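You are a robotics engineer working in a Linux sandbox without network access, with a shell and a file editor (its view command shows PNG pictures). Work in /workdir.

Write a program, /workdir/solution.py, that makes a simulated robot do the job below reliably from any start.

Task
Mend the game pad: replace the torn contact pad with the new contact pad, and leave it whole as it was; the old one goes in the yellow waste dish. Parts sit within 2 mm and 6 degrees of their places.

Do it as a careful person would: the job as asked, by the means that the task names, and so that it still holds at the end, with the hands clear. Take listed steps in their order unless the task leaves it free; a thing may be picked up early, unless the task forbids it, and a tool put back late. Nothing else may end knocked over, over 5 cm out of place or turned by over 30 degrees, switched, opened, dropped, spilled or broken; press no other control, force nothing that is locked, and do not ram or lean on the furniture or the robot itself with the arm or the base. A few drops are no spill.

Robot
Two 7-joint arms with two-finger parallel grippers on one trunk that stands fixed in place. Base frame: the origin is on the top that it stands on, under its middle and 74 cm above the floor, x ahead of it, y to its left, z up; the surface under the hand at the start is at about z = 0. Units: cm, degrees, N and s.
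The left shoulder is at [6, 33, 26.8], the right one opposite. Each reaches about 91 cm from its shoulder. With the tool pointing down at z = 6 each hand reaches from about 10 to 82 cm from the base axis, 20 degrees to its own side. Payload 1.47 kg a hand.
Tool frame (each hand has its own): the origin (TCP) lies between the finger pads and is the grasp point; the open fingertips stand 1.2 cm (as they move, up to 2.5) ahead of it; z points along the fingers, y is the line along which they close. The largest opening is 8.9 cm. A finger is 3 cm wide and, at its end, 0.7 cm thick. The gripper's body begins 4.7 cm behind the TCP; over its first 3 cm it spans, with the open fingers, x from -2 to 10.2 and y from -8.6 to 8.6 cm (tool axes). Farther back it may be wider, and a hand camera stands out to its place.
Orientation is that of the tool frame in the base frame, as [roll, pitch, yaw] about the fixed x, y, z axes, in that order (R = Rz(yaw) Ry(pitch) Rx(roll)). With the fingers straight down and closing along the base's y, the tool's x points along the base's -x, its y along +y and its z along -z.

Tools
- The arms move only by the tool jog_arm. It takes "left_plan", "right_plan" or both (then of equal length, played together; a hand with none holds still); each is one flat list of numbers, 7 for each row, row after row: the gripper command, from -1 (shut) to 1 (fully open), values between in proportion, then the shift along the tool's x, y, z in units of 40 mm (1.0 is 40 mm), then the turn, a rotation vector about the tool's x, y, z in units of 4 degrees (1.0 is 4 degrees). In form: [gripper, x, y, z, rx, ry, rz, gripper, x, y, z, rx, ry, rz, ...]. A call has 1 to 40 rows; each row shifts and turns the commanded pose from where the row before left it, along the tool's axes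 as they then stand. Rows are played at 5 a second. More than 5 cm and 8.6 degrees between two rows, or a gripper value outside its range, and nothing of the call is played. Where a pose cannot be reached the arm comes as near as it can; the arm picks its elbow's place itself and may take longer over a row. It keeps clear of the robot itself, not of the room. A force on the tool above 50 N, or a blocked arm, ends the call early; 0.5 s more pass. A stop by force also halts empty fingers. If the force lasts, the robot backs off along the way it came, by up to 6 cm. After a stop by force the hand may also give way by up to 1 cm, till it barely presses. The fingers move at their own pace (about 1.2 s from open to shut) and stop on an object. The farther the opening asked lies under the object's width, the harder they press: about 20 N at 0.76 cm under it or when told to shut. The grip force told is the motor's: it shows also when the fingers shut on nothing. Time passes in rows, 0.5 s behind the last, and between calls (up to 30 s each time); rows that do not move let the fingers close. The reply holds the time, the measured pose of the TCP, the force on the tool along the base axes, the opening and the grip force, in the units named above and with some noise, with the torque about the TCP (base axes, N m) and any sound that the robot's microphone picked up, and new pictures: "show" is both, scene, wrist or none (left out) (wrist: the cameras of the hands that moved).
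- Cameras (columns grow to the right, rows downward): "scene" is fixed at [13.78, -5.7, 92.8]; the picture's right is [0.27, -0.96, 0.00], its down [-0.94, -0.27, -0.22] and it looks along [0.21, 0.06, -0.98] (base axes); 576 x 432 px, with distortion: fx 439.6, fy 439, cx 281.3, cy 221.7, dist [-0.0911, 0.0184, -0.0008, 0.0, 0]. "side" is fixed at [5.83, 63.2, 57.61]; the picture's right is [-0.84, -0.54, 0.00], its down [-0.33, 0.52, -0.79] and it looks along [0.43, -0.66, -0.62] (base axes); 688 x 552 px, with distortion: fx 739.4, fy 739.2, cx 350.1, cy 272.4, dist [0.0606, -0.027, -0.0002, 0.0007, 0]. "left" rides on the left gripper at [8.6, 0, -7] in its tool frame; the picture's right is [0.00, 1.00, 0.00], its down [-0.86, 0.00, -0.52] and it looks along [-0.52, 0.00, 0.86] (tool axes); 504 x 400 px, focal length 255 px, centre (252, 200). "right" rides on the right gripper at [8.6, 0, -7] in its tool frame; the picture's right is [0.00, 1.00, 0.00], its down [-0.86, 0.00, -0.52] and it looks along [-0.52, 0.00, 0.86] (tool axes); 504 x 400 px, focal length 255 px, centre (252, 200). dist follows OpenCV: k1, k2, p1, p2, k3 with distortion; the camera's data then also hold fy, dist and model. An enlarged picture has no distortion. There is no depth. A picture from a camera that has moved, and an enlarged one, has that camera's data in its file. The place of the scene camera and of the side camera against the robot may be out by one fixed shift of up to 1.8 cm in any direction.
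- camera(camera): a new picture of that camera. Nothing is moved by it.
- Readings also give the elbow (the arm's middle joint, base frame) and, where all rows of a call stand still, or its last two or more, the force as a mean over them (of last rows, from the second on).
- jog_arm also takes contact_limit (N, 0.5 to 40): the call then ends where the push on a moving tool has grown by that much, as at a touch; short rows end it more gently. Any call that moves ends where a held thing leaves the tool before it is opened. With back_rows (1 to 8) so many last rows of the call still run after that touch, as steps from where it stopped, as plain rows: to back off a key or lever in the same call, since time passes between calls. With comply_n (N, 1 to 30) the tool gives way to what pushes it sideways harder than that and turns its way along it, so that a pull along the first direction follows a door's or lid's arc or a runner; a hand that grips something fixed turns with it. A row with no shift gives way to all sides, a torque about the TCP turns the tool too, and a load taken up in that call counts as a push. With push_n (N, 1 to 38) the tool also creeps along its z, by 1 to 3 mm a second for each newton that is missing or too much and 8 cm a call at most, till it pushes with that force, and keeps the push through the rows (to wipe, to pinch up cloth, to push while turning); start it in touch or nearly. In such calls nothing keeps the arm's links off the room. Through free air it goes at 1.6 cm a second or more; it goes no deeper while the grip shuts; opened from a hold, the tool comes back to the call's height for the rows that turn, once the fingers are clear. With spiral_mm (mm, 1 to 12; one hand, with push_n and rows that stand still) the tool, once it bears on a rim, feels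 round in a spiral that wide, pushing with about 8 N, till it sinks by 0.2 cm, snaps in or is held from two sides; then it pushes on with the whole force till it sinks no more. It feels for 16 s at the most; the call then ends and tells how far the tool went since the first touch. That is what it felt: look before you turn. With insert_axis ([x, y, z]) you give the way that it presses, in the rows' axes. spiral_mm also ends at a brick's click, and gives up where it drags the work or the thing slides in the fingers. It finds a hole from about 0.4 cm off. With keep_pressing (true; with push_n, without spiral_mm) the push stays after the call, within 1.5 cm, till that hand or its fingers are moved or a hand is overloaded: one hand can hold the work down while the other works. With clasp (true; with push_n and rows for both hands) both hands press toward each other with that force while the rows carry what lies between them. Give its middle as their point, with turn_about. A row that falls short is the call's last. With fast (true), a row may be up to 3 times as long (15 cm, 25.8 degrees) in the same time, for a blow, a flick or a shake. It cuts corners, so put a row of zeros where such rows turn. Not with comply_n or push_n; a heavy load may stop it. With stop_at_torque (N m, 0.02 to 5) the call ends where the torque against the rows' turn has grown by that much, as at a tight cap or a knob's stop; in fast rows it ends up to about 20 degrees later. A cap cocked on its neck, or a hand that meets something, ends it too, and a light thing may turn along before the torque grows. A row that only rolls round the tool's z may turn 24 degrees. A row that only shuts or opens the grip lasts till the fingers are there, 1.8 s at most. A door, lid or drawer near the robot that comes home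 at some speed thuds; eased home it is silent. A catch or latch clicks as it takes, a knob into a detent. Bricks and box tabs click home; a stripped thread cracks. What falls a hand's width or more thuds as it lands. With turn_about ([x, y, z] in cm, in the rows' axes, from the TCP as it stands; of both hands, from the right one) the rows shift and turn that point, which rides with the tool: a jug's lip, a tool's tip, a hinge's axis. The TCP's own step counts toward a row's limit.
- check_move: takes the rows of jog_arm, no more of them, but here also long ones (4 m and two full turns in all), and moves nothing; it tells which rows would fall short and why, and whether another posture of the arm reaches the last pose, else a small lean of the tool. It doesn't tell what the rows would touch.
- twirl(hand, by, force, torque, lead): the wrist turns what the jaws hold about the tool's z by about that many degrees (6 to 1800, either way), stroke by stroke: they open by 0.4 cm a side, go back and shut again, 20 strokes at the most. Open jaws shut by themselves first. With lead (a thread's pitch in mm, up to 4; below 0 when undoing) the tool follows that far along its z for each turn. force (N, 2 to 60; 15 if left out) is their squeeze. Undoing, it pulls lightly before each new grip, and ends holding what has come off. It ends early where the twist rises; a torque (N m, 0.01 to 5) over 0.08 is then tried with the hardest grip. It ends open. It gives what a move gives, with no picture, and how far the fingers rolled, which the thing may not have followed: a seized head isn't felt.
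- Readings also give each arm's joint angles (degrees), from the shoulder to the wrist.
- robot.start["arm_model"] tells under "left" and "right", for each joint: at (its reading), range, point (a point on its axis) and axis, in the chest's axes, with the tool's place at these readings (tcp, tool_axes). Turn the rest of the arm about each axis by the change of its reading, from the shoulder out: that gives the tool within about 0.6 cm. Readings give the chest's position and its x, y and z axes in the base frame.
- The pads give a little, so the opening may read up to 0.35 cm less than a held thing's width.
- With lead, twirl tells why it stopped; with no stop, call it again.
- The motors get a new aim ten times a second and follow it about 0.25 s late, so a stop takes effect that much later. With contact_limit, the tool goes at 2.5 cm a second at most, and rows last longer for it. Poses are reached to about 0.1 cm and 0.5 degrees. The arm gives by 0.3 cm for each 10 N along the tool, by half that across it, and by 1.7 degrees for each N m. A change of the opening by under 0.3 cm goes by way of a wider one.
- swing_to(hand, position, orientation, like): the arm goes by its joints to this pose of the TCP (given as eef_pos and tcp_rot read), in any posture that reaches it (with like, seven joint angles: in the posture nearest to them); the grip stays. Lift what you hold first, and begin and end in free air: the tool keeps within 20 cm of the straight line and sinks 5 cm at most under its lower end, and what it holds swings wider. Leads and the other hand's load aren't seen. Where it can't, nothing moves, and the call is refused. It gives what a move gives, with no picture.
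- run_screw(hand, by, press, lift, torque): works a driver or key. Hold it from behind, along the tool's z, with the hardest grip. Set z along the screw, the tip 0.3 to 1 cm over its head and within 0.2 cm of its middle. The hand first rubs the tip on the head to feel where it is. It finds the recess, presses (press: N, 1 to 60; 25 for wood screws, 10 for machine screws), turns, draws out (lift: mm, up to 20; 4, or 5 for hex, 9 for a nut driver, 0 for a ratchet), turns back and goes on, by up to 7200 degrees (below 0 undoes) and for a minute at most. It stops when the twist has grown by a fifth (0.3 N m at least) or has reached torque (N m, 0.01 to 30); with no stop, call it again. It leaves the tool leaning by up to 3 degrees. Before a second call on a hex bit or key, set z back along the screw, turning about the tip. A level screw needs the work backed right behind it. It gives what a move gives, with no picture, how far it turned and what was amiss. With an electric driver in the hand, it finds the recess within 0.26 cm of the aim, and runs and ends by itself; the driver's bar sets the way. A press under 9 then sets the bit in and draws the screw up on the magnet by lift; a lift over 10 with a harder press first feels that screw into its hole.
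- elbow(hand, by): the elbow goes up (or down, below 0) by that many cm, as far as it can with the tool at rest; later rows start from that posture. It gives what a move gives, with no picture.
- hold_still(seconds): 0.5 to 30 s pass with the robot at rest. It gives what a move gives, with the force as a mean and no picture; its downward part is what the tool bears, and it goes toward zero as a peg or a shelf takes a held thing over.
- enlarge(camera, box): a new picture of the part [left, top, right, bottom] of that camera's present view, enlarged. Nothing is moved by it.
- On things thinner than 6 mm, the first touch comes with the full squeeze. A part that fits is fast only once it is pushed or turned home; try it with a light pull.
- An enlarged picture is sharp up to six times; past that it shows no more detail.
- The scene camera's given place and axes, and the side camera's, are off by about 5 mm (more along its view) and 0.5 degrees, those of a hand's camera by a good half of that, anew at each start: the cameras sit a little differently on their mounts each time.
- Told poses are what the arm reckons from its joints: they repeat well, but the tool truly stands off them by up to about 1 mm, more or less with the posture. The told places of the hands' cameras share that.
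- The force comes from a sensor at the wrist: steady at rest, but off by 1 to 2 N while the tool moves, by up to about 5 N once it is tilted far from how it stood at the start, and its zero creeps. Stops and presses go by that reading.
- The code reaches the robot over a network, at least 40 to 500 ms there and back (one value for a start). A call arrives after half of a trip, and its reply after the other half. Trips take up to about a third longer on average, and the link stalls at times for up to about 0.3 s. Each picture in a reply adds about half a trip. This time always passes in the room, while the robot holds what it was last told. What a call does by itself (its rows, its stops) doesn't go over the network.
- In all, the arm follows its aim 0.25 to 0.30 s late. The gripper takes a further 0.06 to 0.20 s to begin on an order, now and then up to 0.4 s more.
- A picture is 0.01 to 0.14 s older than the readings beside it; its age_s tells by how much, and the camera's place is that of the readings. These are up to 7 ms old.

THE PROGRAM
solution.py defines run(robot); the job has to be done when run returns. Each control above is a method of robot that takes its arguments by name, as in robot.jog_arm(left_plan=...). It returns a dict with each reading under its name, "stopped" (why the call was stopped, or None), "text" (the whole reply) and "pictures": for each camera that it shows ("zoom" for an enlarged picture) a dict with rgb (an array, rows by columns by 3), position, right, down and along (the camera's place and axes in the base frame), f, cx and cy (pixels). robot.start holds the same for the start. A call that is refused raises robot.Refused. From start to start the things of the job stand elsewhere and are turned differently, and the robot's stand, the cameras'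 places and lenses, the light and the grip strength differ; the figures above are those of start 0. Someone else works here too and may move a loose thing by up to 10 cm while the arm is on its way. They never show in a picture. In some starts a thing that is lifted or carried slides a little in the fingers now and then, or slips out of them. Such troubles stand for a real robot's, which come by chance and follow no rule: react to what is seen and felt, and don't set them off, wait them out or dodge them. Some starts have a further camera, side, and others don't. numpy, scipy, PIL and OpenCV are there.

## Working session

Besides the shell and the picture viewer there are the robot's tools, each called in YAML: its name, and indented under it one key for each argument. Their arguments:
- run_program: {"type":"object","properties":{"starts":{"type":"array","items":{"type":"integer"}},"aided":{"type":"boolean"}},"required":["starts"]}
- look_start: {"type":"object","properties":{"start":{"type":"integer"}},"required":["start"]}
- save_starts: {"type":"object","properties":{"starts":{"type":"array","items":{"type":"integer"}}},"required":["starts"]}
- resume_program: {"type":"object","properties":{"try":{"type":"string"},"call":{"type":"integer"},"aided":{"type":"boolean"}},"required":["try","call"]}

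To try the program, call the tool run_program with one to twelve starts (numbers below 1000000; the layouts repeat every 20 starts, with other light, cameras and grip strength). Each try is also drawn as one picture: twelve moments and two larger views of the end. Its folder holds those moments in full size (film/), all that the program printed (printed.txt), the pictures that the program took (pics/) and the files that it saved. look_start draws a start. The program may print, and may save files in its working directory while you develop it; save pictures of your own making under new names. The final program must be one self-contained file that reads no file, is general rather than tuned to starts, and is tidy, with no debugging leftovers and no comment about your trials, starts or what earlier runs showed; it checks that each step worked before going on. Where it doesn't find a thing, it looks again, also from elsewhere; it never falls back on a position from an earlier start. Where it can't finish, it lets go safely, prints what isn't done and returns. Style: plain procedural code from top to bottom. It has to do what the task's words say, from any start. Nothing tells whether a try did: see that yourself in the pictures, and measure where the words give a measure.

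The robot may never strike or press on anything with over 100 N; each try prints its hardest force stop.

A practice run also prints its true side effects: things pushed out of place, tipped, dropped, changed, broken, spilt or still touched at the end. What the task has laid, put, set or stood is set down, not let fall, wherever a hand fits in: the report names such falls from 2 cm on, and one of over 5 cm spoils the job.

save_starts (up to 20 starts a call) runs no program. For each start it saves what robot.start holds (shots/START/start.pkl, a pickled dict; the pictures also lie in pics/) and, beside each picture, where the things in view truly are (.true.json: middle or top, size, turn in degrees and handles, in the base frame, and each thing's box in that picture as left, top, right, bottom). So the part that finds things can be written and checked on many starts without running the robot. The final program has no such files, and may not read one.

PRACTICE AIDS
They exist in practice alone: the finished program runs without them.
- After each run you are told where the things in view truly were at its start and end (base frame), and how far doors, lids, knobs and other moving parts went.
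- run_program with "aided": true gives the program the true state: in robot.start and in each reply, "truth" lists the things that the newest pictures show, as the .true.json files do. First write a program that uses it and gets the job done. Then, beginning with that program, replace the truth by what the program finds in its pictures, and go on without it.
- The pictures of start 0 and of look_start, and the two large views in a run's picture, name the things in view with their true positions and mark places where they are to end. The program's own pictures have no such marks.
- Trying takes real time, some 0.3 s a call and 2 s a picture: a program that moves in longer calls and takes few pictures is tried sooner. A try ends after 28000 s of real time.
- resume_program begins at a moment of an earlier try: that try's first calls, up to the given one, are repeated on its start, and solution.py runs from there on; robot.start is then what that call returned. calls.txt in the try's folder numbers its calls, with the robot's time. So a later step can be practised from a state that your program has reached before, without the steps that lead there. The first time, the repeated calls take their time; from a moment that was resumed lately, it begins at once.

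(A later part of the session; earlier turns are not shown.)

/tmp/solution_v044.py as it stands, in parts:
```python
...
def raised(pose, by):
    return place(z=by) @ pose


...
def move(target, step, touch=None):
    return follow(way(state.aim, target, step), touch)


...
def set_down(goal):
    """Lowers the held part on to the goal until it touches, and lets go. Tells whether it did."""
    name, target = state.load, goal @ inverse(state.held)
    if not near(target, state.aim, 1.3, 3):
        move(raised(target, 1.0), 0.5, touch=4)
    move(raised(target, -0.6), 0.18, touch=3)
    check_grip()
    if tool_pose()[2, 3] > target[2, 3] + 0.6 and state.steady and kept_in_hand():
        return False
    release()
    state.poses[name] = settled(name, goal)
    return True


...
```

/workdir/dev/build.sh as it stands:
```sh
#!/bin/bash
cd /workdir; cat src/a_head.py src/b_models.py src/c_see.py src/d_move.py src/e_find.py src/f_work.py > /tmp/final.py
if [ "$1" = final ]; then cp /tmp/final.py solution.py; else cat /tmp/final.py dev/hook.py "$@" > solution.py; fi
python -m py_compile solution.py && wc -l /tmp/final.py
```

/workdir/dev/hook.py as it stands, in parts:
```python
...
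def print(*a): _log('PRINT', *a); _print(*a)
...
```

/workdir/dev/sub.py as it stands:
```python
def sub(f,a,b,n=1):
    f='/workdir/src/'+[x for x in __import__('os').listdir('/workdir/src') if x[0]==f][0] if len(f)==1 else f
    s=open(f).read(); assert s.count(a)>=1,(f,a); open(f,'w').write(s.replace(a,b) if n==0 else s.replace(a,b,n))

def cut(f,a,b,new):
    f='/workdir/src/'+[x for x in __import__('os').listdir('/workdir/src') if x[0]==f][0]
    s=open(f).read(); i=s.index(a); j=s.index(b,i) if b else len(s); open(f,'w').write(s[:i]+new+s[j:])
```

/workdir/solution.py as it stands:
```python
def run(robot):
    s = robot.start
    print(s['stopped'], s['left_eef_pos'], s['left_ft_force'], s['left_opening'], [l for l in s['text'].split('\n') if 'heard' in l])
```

resume_program:
  try: "044_start214"
  call: 106
  aided: true

```text
start 214: the program ran to its end; ended at 151 s after 0 calls; force stops 0; side effects: gp key1 is still touched; picture: runs/049_start214/film.png
truly, at the start (base frame, cm): new contact pad middle [44.1, -7.6, 0.3], turned -135.0 degrees; game pad front shell middle [35.1, 11.0, 2.9], turned -90.0 degrees; shoulder key middle [39.1, 14.8, 3.1], turned -90.0 degrees; shoulder key middle [39.1, 7.2, 3.1], turned -90.0 degrees; game pad rear shell middle [35.1, 11.0, 3.7], turned -90.0 degrees; yellow waste dish top [31.7, -18.0, 0.4], turned -90.0 degrees; game pad leaflet middle [63.6, 11.0, 13.3], turned -90.0 degrees; waste dish middle [31.7, -18.0, 1.2], turned -90.0 degrees; parts mat middle [37.2, 34.5, 0.6], turned -90.0 degrees
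truly, at the end (base frame, cm): new contact pad middle [44.1, -7.6, 0.3], turned -135.0 degrees; game pad board middle [37.0, 11.0, 3.1], turned -90.0 degrees; game pad front shell middle [35.1, 11.0, 2.9], turned -90.0 degrees; inner frame middle [37.0, 11.0, 3.4], turned -90.0 degrees; rumble motor middle [33.8, 16.3, 3.0], turned -90.0 degrees; rumble motor middle [33.8, 5.7, 3.0], turned -90.0 degrees; shoulder key middle [44.4, 17.4, 0.9], turned -90.0 degrees; shoulder key middle [39.1, 7.3, 3.1], turned -90.0 degrees; pouch cell middle [48.0, 10.9, 0.4], turned -90.0 degrees; game pad rear shell middle [46.8, 34.4, 1.5], turned -90.0 degrees; torn contact pad middle [37.0, 15.4, 2.5], turned -90.0 degrees; yellow waste dish top [31.7, -18.0, 0.4], turned -90.0 degrees; game pad leaflet middle [63.6, 11.0, 13.3], turned -90.0 degrees; waste dish middle [31.7, -18.0, 1.2], turned -90.0 degrees; parts mat middle [37.2, 34.5, 0.6], turned -90.0 degrees
None [41.09, 7.39, 5.25] [0.6, 0.1, 0.3] 2.41 ['heard: pop']
```

resume_program:
  try: "044_start214"
  call: 150
  aided: true

```text
start 214: the program ran to its end; ended at 202 s after 0 calls; force stops 0; side effects: gp motor1 is still touched; picture: runs/050_start214/film.png
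truly, at the start (base frame, cm): new contact pad middle [44.1, -7.6, 0.3], turned -135.0 degrees; game pad front shell middle [35.1, 11.0, 2.9], turned -90.0 degrees; shoulder key middle [39.1, 14.8, 3.1], turned -90.0 degrees; shoulder key middle [39.1, 7.2, 3.1], turned -90.0 degrees; game pad rear shell middle [35.1, 11.0, 3.7], turned -90.0 degrees; yellow waste dish top [31.7, -18.0, 0.4], turned -90.0 degrees; game pad leaflet middle [63.6, 11.0, 13.3], turned -90.0 degrees; waste dish middle [31.7, -18.0, 1.2], turned -90.0 degrees; parts mat middle [37.2, 34.5, 0.6], turned -90.0 degrees
truly, at the end (base frame, cm): new contact pad middle [44.1, -7.6, 0.3], turned -135.0 degrees; arrow key rubber middle [37.0, 6.6, 2.5], turned -90.0 degrees; game pad board middle [37.0, 11.0, 3.1], turned -90.0 degrees; game pad front shell middle [35.1, 11.0, 2.9], turned -90.0 degrees; inner frame middle [37.0, 11.0, 3.4], turned -90.0 degrees; rumble motor middle [49.9, 20.8, 0.8], turned -90.0 degrees; rumble motor middle [49.8, 0.8, 1.8], turned -90.0 degrees; shoulder key middle [44.4, 17.4, 0.9], turned -90.0 degrees; shoulder key middle [44.5, 4.3, 0.9], turned -90.0 degrees; pouch cell middle [48.0, 10.9, 0.4], turned -90.0 degrees; game pad rear shell middle [46.8, 34.4, 1.5], turned -90.0 degrees; torn contact pad middle [37.0, 15.4, 2.5], turned -90.0 degrees; yellow waste dish top [31.7, -18.0, 0.4], turned -90.0 degrees; game pad leaflet middle [63.6, 11.0, 13.3], turned -90.0 degrees; waste dish middle [31.7, -18.0, 1.2], turned -90.0 degrees; parts mat middle [37.2, 34.5, 0.6], turned -90.0 degrees
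None [48.96, 0.94, 4.0] [0.4, 0.5, -0.6] 1.6 []
```

resume_program:
  try: "044_start214"
  call: 152
  aided: true

```text
start 214: the program ran to its end; ended at 206 s after 0 calls; force stops 0; side effects: none; picture: runs/051_start214/film.png
truly, at the start (base frame, cm): new contact pad middle [44.1, -7.6, 0.3], turned -135.0 degrees; game pad front shell middle [35.1, 11.0, 2.9], turned -90.0 degrees; shoulder key middle [39.1, 14.8, 3.1], turned -90.0 degrees; shoulder key middle [39.1, 7.2, 3.1], turned -90.0 degrees; game pad rear shell middle [35.1, 11.0, 3.7], turned -90.0 degrees; yellow waste dish top [31.7, -18.0, 0.4], turned -90.0 degrees; game pad leaflet middle [63.6, 11.0, 13.3], turned -90.0 degrees; waste dish middle [31.7, -18.0, 1.2], turned -90.0 degrees; parts mat middle [37.2, 34.5, 0.6], turned -90.0 degrees
truly, at the end (base frame, cm): new contact pad middle [44.1, -7.6, 0.3], turned -135.0 degrees; arrow key rubber middle [37.0, 6.6, 2.5], turned -90.0 degrees; game pad board middle [37.0, 11.0, 3.1], turned -90.0 degrees; game pad front shell middle [35.1, 11.0, 2.9], turned -90.0 degrees; inner frame middle [37.0, 11.0, 3.4], turned -90.0 degrees; rumble motor middle [49.9, 20.8, 0.8], turned -90.0 degrees; rumble motor middle [49.8, 0.8, 0.8], turned -90.0 degrees; shoulder key middle [44.4, 17.4, 0.9], turned -90.0 degrees; shoulder key middle [44.5, 4.3, 0.9], turned -90.0 degrees; pouch cell middle [48.0, 10.9, 0.4], turned -90.0 degrees; game pad rear shell middle [46.8, 34.4, 1.5], turned -90.0 degrees; torn contact pad middle [37.0, 15.4, 2.5], turned -90.0 degrees; yellow waste dish top [31.7, -18.0, 0.4], turned -90.0 degrees; game pad leaflet middle [63.6, 11.0, 13.3], turned -90.0 degrees; waste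 dish middle [31.7, -18.0, 1.2], turned -90.0 degrees; parts mat middle [37.2, 34.5, 0.6], turned -90.0 degrees
None [49.02, 0.92, 2.96] [0.5, 0.5, -0.5] 2.44 []
```

resume_program:
  try: "044_start214"
  call: 171
  aided: true

```text
start 214: the program ran to its end; ended at 229 s after 0 calls; force stops 1, the hardest at 50 N; side effects: gp frame is still touched; picture: runs/052_start214/film.png
truly, at the start (base frame, cm): new contact pad middle [44.1, -7.6, 0.3], turned -135.0 degrees; game pad front shell middle [35.1, 11.0, 2.9], turned -90.0 degrees; shoulder key middle [39.1, 14.8, 3.1], turned -90.0 degrees; shoulder key middle [39.1, 7.2, 3.1], turned -90.0 degrees; game pad rear shell middle [35.1, 11.0, 3.7], turned -90.0 degrees; yellow waste dish top [31.7, -18.0, 0.4], turned -90.0 degrees; game pad leaflet middle [63.6, 11.0, 13.3], turned -90.0 degrees; waste dish middle [31.7, -18.0, 1.2], turned -90.0 degrees; parts mat middle [37.2, 34.5, 0.6], turned -90.0 degrees
truly, at the end (base frame, cm): new contact pad middle [44.1, -7.6, 0.3], turned -135.0 degrees; arrow key rubber middle [37.0, 6.6, 2.5], turned -90.0 degrees; game pad board middle [37.0, 11.0, 3.1], turned -90.0 degrees; game pad front shell middle [35.1, 11.0, 2.9], turned -90.0 degrees; inner frame middle [23.7, 10.8, 0.3], turned -90.0 degrees; rumble motor middle [49.9, 20.8, 0.8], turned -90.0 degrees; rumble motor middle [49.8, 0.8, 0.8], turned -90.0 degrees; shoulder key middle [44.4, 17.4, 0.9], turned -90.0 degrees; shoulder key middle [44.5, 4.3, 0.9], turned -90.0 degrees; pouch cell middle [48.0, 10.9, 0.4], turned -90.0 degrees; game pad rear shell middle [46.8, 34.4, 1.5], turned -90.0 degrees; torn contact pad middle [37.0, 15.4, 2.5], turned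 -90.0 degrees; yellow waste dish top [31.7, -18.0, 0.4], turned -90.0 degrees; parts mat middle [37.2, 34.5, 0.6], turned -90.0 degrees; waste dish middle [31.7, -18.0, 1.2], turned -90.0 degrees; game pad leaflet middle [63.6, 11.0, 13.3], turned -90.0 degrees
stopped in row 9 (left hand): the force on the tool passed its limit at 50 N (the readings are from after the stop); the commanded pose is now the measured one [23.63, 10.87, 2.68] [-0.4, 1.0, 1.8] 3.61 []
```

```bash
cd /workdir && python - <<'E'
exec(open('dev/sub.py').read())
sub('f','move(raised(target, -0.6), 0.18, touch=3)','move(raised(target, -0.6), 0.12, touch=3)')
E
dev/build.sh final && diff /tmp/solution_v044.py solution.py
```

```text
1395 /tmp/final.py
1199c1199
<     move(raised(target, -0.6), 0.18, touch=3)
---
>     move(raised(target, -0.6), 0.12, touch=3)
```

run_program:
  starts: [302,303,304,305,306,307,308,309,314,316,318,321]

```text
start 302: the program ran to its end; ended at 527 s after 434 calls; force stops 0; side effects: none; picture: runs/053_start302/film.png
truly, at the start (base frame, cm): new contact pad middle [38.5, 0.3, 0.3], turned 86.0 degrees; game pad front shell middle [25.2, 6.0, 2.9], turned -90.0 degrees; shoulder key middle [29.1, 9.8, 3.1], turned -90.0 degrees; shoulder key middle [29.1, 2.2, 3.1], turned -90.0 degrees; game pad rear shell middle [25.2, 6.0, 3.7], turned -90.0 degrees; yellow waste dish top [23.0, -10.9, 0.4], turned -161.0 degrees; game pad leaflet middle [53.6, 6.0, 13.3], turned -90.0 degrees; waste dish middle [23.0, -10.9, 1.2], turned -161.0 degrees; parts mat middle [27.2, 29.5, 0.6], turned -90.0 degrees
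truly, at the end (base frame, cm): new contact pad middle [27.0, 10.4, 2.5], turned 91.0 degrees; game pad front shell middle [25.2, 6.0, 2.9], turned -90.0 degrees; shoulder key middle [29.1, 9.8, 3.1], turned -90.0 degrees; shoulder key middle [29.1, 2.2, 3.1], turned -90.0 degrees; game pad rear shell middle [25.2, 6.0, 3.7], turned -90.0 degrees; torn contact pad middle [23.1, -11.0, 0.7], turned -160.0 degrees; yellow waste dish top [23.0, -10.9, 0.4], turned -161.0 degrees; waste dish middle [23.0, -10.9, 1.2], turned -161.0 degrees; game pad leaflet middle [53.6, 6.0, 13.3], turned -90.0 degrees; parts mat middle [27.2, 29.5, 0.6], turned -90.0 degrees
The new contact pad is in, the game pad is closed and the torn pad lies in the dish.

start 303: the program ran to its end; ended at 460 s after 439 calls; force stops 0; side effects: none; picture: runs/053_start303/film.png
truly, at the start (base frame, cm): new contact pad middle [16.3, -5.3, 0.3], turned -12.0 degrees; game pad front shell middle [35.1, 11.0, 2.9], turned -90.0 degrees; shoulder key middle [39.1, 14.8, 3.1], turned -90.0 degrees; shoulder key middle [39.1, 7.2, 3.1], turned -90.0 degrees; game pad rear shell middle [35.1, 11.0, 3.7], turned -90.0 degrees; yellow waste dish top [31.4, -6.4, 0.4], turned -170.0 degrees; waste dish middle [31.4, -6.4, 1.2], turned -170.0 degrees; game pad leaflet middle [63.6, 11.0, 13.3], turned -90.0 degrees; parts mat middle [37.2, 34.5, 0.6], turned -90.0 degrees
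truly, at the end (base frame, cm): new contact pad middle [36.9, 15.4, 2.5], turned 0.0 degrees; game pad front shell middle [35.1, 11.0, 2.9], turned -90.0 degrees; shoulder key middle [39.1, 14.8, 3.1], turned -90.0 degrees; shoulder key middle [39.1, 7.2, 3.1], turned -90.0 degrees; game pad rear shell middle [35.1, 11.0, 3.7], turned -90.0 degrees; torn contact pad middle [31.4, -6.4, 0.7], turned -79.0 degrees; yellow waste dish top [31.4, -6.4, 0.4], turned -170.0 degrees; waste dish middle [31.4, -6.4, 1.2], turned -170.0 degrees; game pad leaflet middle [63.6, 11.0, 13.3], turned -90.0 degrees; parts mat middle [37.2, 34.5, 0.6], turned -90.0 degrees
The new contact pad is in, the game pad is closed and the torn pad lies in the dish.

start 304: the program ran to its end; ended at 450 s after 422 calls; force stops 0; side effects: none; picture: runs/053_start304/film.png
truly, at the start (base frame, cm): new contact pad middle [38.5, -4.4, 0.3], turned -9.0 degrees; game pad front shell middle [25.1, 11.0, 2.9], turned -90.0 degrees; shoulder key middle [29.1, 14.8, 3.1], turned -90.0 degrees; shoulder key middle [29.1, 7.2, 3.1], turned -90.0 degrees; game pad rear shell middle [25.1, 11.0, 3.7], turned -90.0 degrees; yellow waste dish top [23.0, -6.1, 0.4], turned -2.0 degrees; parts mat middle [27.2, 34.5, 0.6], turned -90.0 degrees; game pad leaflet middle [53.6, 11.0, 13.3], turned -90.0 degrees; waste dish middle [23.0, -6.1, 1.2], turned -2.0 degrees
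truly, at the end (base frame, cm): new contact pad middle [26.9, 15.4, 2.5], turned 0.0 degrees; game pad front shell middle [25.1, 11.0, 2.9], turned -90.0 degrees; shoulder key middle [29.1, 14.8, 3.1], turned -90.0 degrees; shoulder key middle [29.1, 7.2, 3.1], turned -89.0 degrees; game pad rear shell middle [25.1, 11.0, 3.7], turned -90.0 degrees; torn contact pad middle [23.2, -6.3, 0.7], turned -92.0 degrees; yellow waste dish top [23.0, -6.1, 0.4], turned -2.0 degrees; waste dish middle [23.0, -6.1, 1.2], turned -2.0 degrees; game pad leaflet middle [53.6, 11.0, 13.3], turned -90.0 degrees; parts mat middle [27.2, 34.5, 0.6], turned -90.0 degrees
The new contact pad is in, the game pad is closed and the torn pad lies in the dish.

start 305: the program ran to its end; ended at 477 s after 440 calls; force stops 0; side effects: none; picture: runs/053_start305/film.png
truly, at the start (base frame, cm): new contact pad middle [34.4, -3.0, 0.3], turned 31.0 degrees; game pad front shell middle [25.2, 11.0, 2.9], turned -90.0 degrees; shoulder key middle [29.1, 14.8, 3.1], turned -90.0 degrees; shoulder key middle [29.1, 7.2, 3.1], turned -90.0 degrees; game pad rear shell middle [25.2, 11.0, 3.7], turned -90.0 degrees; yellow waste dish top [27.8, -13.9, 0.4], turned 139.0 degrees; game pad leaflet middle [53.6, 11.0, 13.3], turned -90.0 degrees; waste dish middle [27.8, -13.9, 1.2], turned 139.0 degrees; parts mat middle [27.2, 34.5, 0.6], turned -90.0 degrees
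truly, at the end (base frame, cm): new contact pad middle [27.0, 15.4, 2.5], turned 90.0 degrees; game pad front shell middle [25.2, 11.0, 2.9], turned -90.0 degrees; shoulder key middle [29.1, 14.8, 3.1], turned -91.0 degrees; shoulder key middle [29.1, 7.2, 3.1], turned -90.0 degrees; game pad rear shell middle [25.2, 11.0, 3.7], turned -90.0 degrees; torn contact pad middle [27.7, -14.2, 0.7], turned -131.0 degrees; yellow waste dish top [27.8, -13.9, 0.4], turned 139.0 degrees; game pad leaflet middle [53.6, 11.0, 13.3], turned -90.0 degrees; parts mat middle [27.2, 34.5, 0.6], turned -90.0 degrees; waste dish middle [27.8, -13.9, 1.2], turned 139.0 degrees
The new contact pad is in, the game pad is closed and the torn pad lies in the dish.

start 306: the program ran to its end; ended at 518 s after 443 calls; force stops 0; side effects: none; picture: runs/053_start306/film.png
truly, at the start (base frame, cm): new contact pad middle [45.7, -14.5, 0.3], turned -103.0 degrees; game pad front shell middle [35.2, 6.0, 2.9], turned -90.0 degrees; shoulder key middle [39.1, 9.8, 3.1], turned -90.0 degrees; shoulder key middle [39.1, 2.2, 3.1], turned -90.0 degrees; game pad rear shell middle [35.2, 6.0, 3.7], turned -90.0 degrees; yellow waste dish top [34.8, -13.6, 0.4], turned 83.0 degrees; waste dish middle [34.8, -13.6, 1.2], turned 83.0 degrees; parts mat middle [37.2, 29.5, 0.6], turned -90.0 degrees; game pad leaflet middle [63.6, 6.0, 13.3], turned -90.0 degrees
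truly, at the end (base frame, cm): new contact pad middle [37.0, 10.4, 2.5], turned -90.0 degrees; game pad front shell middle [35.2, 6.0, 2.9], turned -90.0 degrees; shoulder key middle [39.1, 9.8, 3.1], turned -90.0 degrees; shoulder key middle [39.1, 2.2, 3.1], turned -91.0 degrees; game pad rear shell middle [35.2, 6.0, 3.7], turned -90.0 degrees; torn contact pad middle [34.8, -13.7, 0.7], turned -96.0 degrees; yellow waste dish top [34.8, -13.6, 0.4], turned 83.0 degrees; waste dish middle [34.8, -13.6, 1.2], turned 83.0 degrees; game pad leaflet middle [63.6, 6.0, 13.3], turned -90.0 degrees; parts mat middle [37.2, 29.5, 0.6], turned -90.0 degrees
The new contact pad is in, the game pad is closed and the torn pad lies in the dish.

start 307: the program ran to its end; ended at 486 s after 420 calls; force stops 0; side effects: none; picture: runs/053_start307/film.png
truly, at the start (base frame, cm): new contact pad middle [44.5, -16.1, 0.3], turned 135.0 degrees; game pad front shell middle [30.2, 1.0, 2.9], turned -90.0 degrees; shoulder key middle [34.1, 4.8, 3.1], turned -90.0 degrees; shoulder key middle [34.2, -2.8, 3.1], turned -90.0 degrees; game pad rear shell middle [30.2, 1.0, 3.7], turned -90.0 degrees; yellow waste dish top [26.7, -15.8, 0.4], turned -149.0 degrees; game pad leaflet middle [58.6, 1.0, 13.3], turned -90.0 degrees; waste dish middle [26.7, -15.8, 1.2], turned -149.0 degrees; parts mat middle [32.2, 24.5, 0.6], turned -90.0 degrees
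truly, at the end (base frame, cm): new contact pad middle [31.9, 5.4, 2.5], turned 180.0 degrees; game pad front shell middle [30.2, 1.0, 2.9], turned -90.0 degrees; shoulder key middle [34.1, 4.8, 3.1], turned -90.0 degrees; shoulder key middle [34.2, -2.8, 3.1], turned -90.0 degrees; game pad rear shell middle [30.2, 1.0, 3.7], turned -90.0 degrees; torn contact pad middle [26.7, -15.9, 0.7], turned -148.0 degrees; yellow waste dish top [26.7, -15.8, 0.4], turned -149.0 degrees; waste dish middle [26.7, -15.8, 1.2], turned -149.0 degrees; game pad leaflet middle [58.6, 1.0, 13.3], turned -90.0 degrees; parts mat middle [32.2, 24.5, 0.6], turned -90.0 degrees
The new contact pad is in, the game pad is closed and the torn pad lies in the dish.

start 308: the program ran to its end; ended at 529 s after 479 calls; force stops 0; side effects: none; picture: runs/053_start308/film.png
truly, at the start (base frame, cm): new contact pad middle [34.5, -4.9, 0.3], turned 127.0 degrees; game pad front shell middle [30.2, 11.0, 2.9], turned -90.0 degrees; shoulder key middle [34.1, 14.8, 3.1], turned -90.0 degrees; shoulder key middle [34.1, 7.2, 3.1], turned -90.0 degrees; game pad rear shell middle [30.2, 11.0, 3.7], turned -90.0 degrees; yellow waste dish top [26.7, -18.0, 0.4], turned -90.0 degrees; parts mat middle [32.2, 34.5, 0.6], turned -90.0 degrees; game pad leaflet middle [58.6, 11.0, 13.3], turned -90.0 degrees; waste dish middle [26.7, -18.0, 1.2], turned -90.0 degrees
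truly, at the end (base frame, cm): new contact pad middle [32.0, 15.4, 2.5], turned -180.0 degrees; game pad front shell middle [30.2, 11.0, 2.9], turned -90.0 degrees; shoulder key middle [34.1, 14.8, 3.1], turned -90.0 degrees; shoulder key middle [34.1, 7.2, 3.1], turned -90.0 degrees; game pad rear shell middle [30.2, 11.0, 3.7], turned -90.0 degrees; torn contact pad middle [26.8, -18.1, 0.7], turned -90.0 degrees; yellow waste dish top [26.7, -18.0, 0.4], turned -90.0 degrees; game pad leaflet middle [58.6, 11.0, 13.3], turned -90.0 degrees; parts mat middle [32.2, 34.5, 0.6], turned -90.0 degrees; waste dish middle [26.7, -18.0, 1.2], turned -90.0 degrees
The new contact pad is in, the game pad is closed and the torn pad lies in the dish.

start 309: the program ran to its end; ended at 578 s after 425 calls; force stops 0; side effects: none; picture: runs/053_start309/film.png
truly, at the start (base frame, cm): new contact pad middle [26.8, -17.3, 0.3], turned 91.0 degrees; game pad front shell middle [30.2, 6.0, 2.9], turned -90.0 degrees; shoulder key middle [34.1, 9.8, 3.1], turned -90.0 degrees; shoulder key middle [34.1, 2.2, 3.1], turned -90.0 degrees; game pad rear shell middle [30.2, 6.0, 3.7], turned -90.0 degrees; yellow waste dish top [39.7, -16.1, 0.4], turned -61.0 degrees; waste dish middle [39.7, -16.1, 1.2], turned -61.0 degrees; game pad leaflet middle [58.6, 6.0, 13.3], turned -90.0 degrees; parts mat middle [32.2, 29.5, 0.6], turned -90.0 degrees
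truly, at the end (base frame, cm): new contact pad middle [31.9, 10.4, 2.5], turned 90.0 degrees; game pad front shell middle [30.2, 6.0, 2.9], turned -90.0 degrees; shoulder key middle [34.1, 9.8, 3.1], turned -90.0 degrees; shoulder key middle [34.1, 2.2, 3.1], turned -90.0 degrees; game pad rear shell middle [30.2, 6.0, 3.7], turned -90.0 degrees; torn contact pad middle [39.5, -16.4, 0.7], turned -152.0 degrees; yellow waste dish top [39.7, -16.1, 0.4], turned -61.0 degrees; game pad leaflet middle [58.6, 6.0, 13.3], turned -90.0 degrees; waste dish middle [39.7, -16.1, 1.2], turned -61.0 degrees; parts mat middle [32.2, 29.5, 0.6], turned -90.0 degrees
The new contact pad is in, the game pad is closed and the torn pad lies in the dish.

start 314: the program ran to its end; ended at 516 s after 419 calls; force stops 0; side effects: none; picture: runs/053_start314/film.png
truly, at the start (base frame, cm): new contact pad middle [44.1, -7.6, 0.3], turned -135.0 degrees; game pad front shell middle [35.2, 11.0, 2.9], turned -90.0 degrees; shoulder key middle [39.1, 14.8, 3.1], turned -90.0 degrees; shoulder key middle [39.1, 7.2, 3.1], turned -90.0 degrees; game pad rear shell middle [35.2, 11.0, 3.7], turned -90.0 degrees; yellow waste dish top [31.7, -18.0, 0.4], turned -90.0 degrees; parts mat middle [37.2, 34.5, 0.6], turned -90.0 degrees; game pad leaflet middle [63.6, 11.0, 13.3], turned -90.0 degrees; waste dish middle [31.7, -18.0, 1.2], turned -90.0 degrees
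truly, at the end (base frame, cm): new contact pad middle [37.0, 15.4, 2.5], turned -90.0 degrees; game pad front shell middle [35.2, 11.0, 2.9], turned -90.0 degrees; shoulder key middle [39.1, 14.8, 3.1], turned -90.0 degrees; shoulder key middle [39.1, 7.2, 3.1], turned -90.0 degrees; game pad rear shell middle [35.2, 11.0, 3.7], turned -90.0 degrees; torn contact pad middle [31.8, -18.2, 0.7], turned -90.0 degrees; yellow waste dish top [31.7, -18.0, 0.4], turned -90.0 degrees; game pad leaflet middle [63.6, 11.0, 13.3], turned -90.0 degrees; parts mat middle [37.2, 34.5, 0.6], turned -90.0 degrees; waste dish middle [31.7, -18.0, 1.2], turned -90.0 degrees
The new contact pad is in, the game pad is closed and the torn pad lies in the dish.

start 316: the program ran to its end; ended at 601 s after 509 calls; force stops 0; side effects: none; picture: runs/053_start316/film.png
truly, at the start (base frame, cm): new contact pad middle [22.6, 3.9, 0.3], turned -156.0 degrees; game pad front shell middle [35.2, 6.0, 2.9], turned -90.0 degrees; shoulder key middle [39.1, 9.8, 3.1], turned -90.0 degrees; shoulder key middle [39.1, 2.2, 3.1], turned -90.0 degrees; game pad rear shell middle [35.2, 6.0, 3.7], turned -90.0 degrees; yellow waste dish top [43.2, -18.0, 0.4], turned 45.0 degrees; waste dish middle [43.2, -18.0, 1.2], turned 45.0 degrees; parts mat middle [37.2, 29.5, 0.6], turned -90.0 degrees; game pad leaflet middle [63.6, 6.0, 13.3], turned -90.0 degrees
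truly, at the end (base frame, cm): new contact pad middle [37.0, 10.4, 2.5], turned -90.0 degrees; game pad front shell middle [35.2, 6.0, 2.9], turned -90.0 degrees; shoulder key middle [39.2, 9.8, 3.1], turned -89.0 degrees; shoulder key middle [39.1, 2.2, 3.1], turned -90.0 degrees; game pad rear shell middle [35.2, 6.0, 3.7], turned -90.0 degrees; torn contact pad middle [43.3, -18.2, 0.7], turned -135.0 degrees; yellow waste dish top [43.2, -18.0, 0.4], turned 45.0 degrees; game pad leaflet middle [63.6, 6.0, 13.3], turned -90.0 degrees; parts mat middle [37.2, 29.5, 0.6], turned -90.0 degrees; waste dish middle [43.2, -18.0, 1.2], turned 45.0 degrees
The new contact pad is in, the game pad is closed and the torn pad lies in the dish.

start 318: the program ran to its end; ended at 454 s after 430 calls; force stops 0; side effects: none; picture: runs/053_start318/film.png
truly, at the start (base frame, cm): new contact pad middle [38.9, -8.7, 0.3], turned 106.0 degrees; game pad front shell middle [25.2, 6.0, 2.9], turned -90.0 degrees; shoulder key middle [29.1, 9.8, 3.1], turned -90.0 degrees; shoulder key middle [29.1, 2.2, 3.1], turned -90.0 degrees; game pad rear shell middle [25.2, 6.0, 3.7], turned -90.0 degrees; yellow waste dish top [22.6, -14.5, 0.4], turned -168.0 degrees; game pad leaflet middle [53.6, 6.0, 13.3], turned -90.0 degrees; waste dish middle [22.6, -14.5, 1.2], turned -168.0 degrees; parts mat middle [27.2, 29.5, 0.6], turned -90.0 degrees
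truly, at the end (base frame, cm): new contact pad middle [27.0, 10.4, 2.5], turned 180.0 degrees; game pad front shell middle [25.2, 6.0, 2.9], turned -90.0 degrees; shoulder key middle [29.1, 9.8, 3.1], turned -90.0 degrees; shoulder key middle [29.1, 2.2, 3.1], turned -90.0 degrees; game pad rear shell middle [25.2, 6.0, 3.7], turned -90.0 degrees; torn contact pad middle [22.6, -14.7, 0.7], turned -169.0 degrees; yellow waste dish top [22.6, -14.5, 0.4], turned -168.0 degrees; waste dish middle [22.6, -14.5, 1.2], turned -168.0 degrees; game pad leaflet middle [53.6, 6.0, 13.3], turned -90.0 degrees; parts mat middle [27.2, 29.5, 0.6], turned -90.0 degrees
The new contact pad is in, the game pad is closed and the torn pad lies in the dish.

start 321: the program ran to its end; ended at 519 s after 438 calls; force stops 0; side effects: none; picture: runs/053_start321/film.png
truly, at the start (base frame, cm): new contact pad middle [38.7, -6.0, 0.3], turned 156.0 degrees; game pad front shell middle [25.2, 6.0, 2.9], turned -90.0 degrees; shoulder key middle [29.1, 9.8, 3.1], turned -90.0 degrees; shoulder key middle [29.1, 2.2, 3.1], turned -90.0 degrees; game pad rear shell middle [25.2, 6.0, 3.7], turned -90.0 degrees; yellow waste dish top [22.9, -12.7, 0.4], turned -26.0 degrees; game pad leaflet middle [53.6, 6.0, 13.3], turned -90.0 degrees; parts mat middle [27.2, 29.5, 0.6], turned -90.0 degrees; waste dish middle [22.9, -12.7, 1.2], turned -26.0 degrees
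truly, at the end (base frame, cm): new contact pad middle [27.0, 10.4, 2.5], turned 180.0 degrees; game pad front shell middle [25.2, 6.0, 2.9], turned -90.0 degrees; shoulder key middle [29.1, 9.8, 3.1], turned -90.0 degrees; shoulder key middle [29.1, 2.2, 3.1], turned -90.0 degrees; game pad rear shell middle [25.2, 6.0, 3.7], turned -90.0 degrees; torn contact pad middle [22.9, -12.9, 0.7], turned -115.0 degrees; yellow waste dish top [22.9, -12.7, 0.4], turned -26.0 degrees; waste dish middle [22.9, -12.7, 1.2], turned -26.0 degrees; game pad leaflet middle [53.6, 6.0, 13.3], turned -90.0 degrees; parts mat middle [27.2, 29.5, 0.6], turned -90.0 degrees
The new contact pad is in, the game pad is closed and the torn pad lies in the dish.
```

```bash
cd /workdir && wc -l solution.py && python3 -c "import ast;ast.parse(open('solution.py').read());print('ok')" && ls runs | tail -15 && grep -nE "open\(|truth|pickle|imwrite|start [0-9]" solution.py | head
```

```text
1395 solution.py
ok
050_start214
051_start214
052_start214
053_start302
053_start303
053_start304
053_start305
053_start306
053_start307
053_start308
053_start309
053_start314
053_start316
053_start318
053_start321
```

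View /workdir/runs/053_start316/film.png

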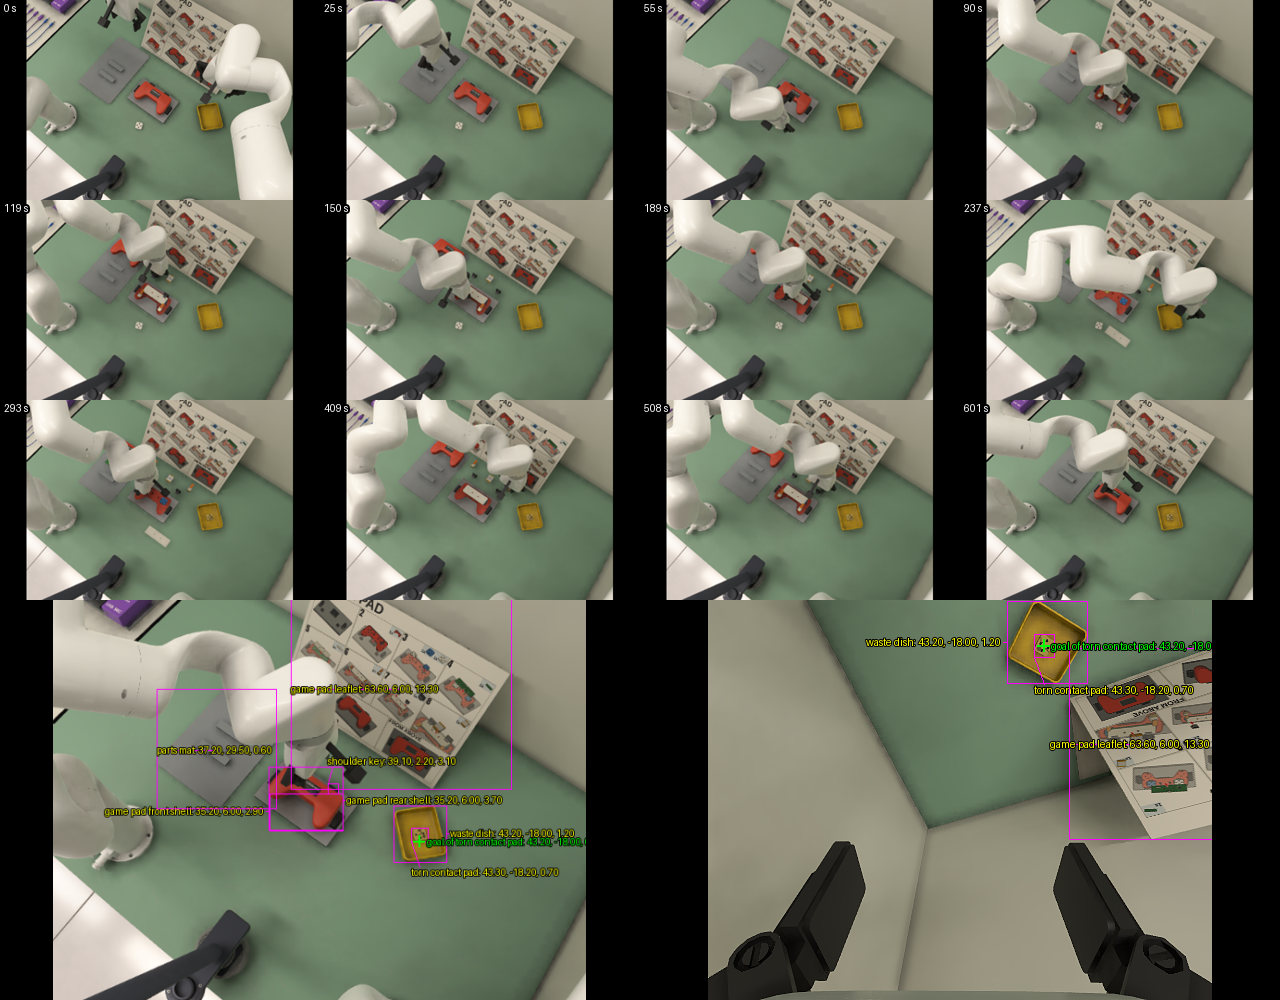

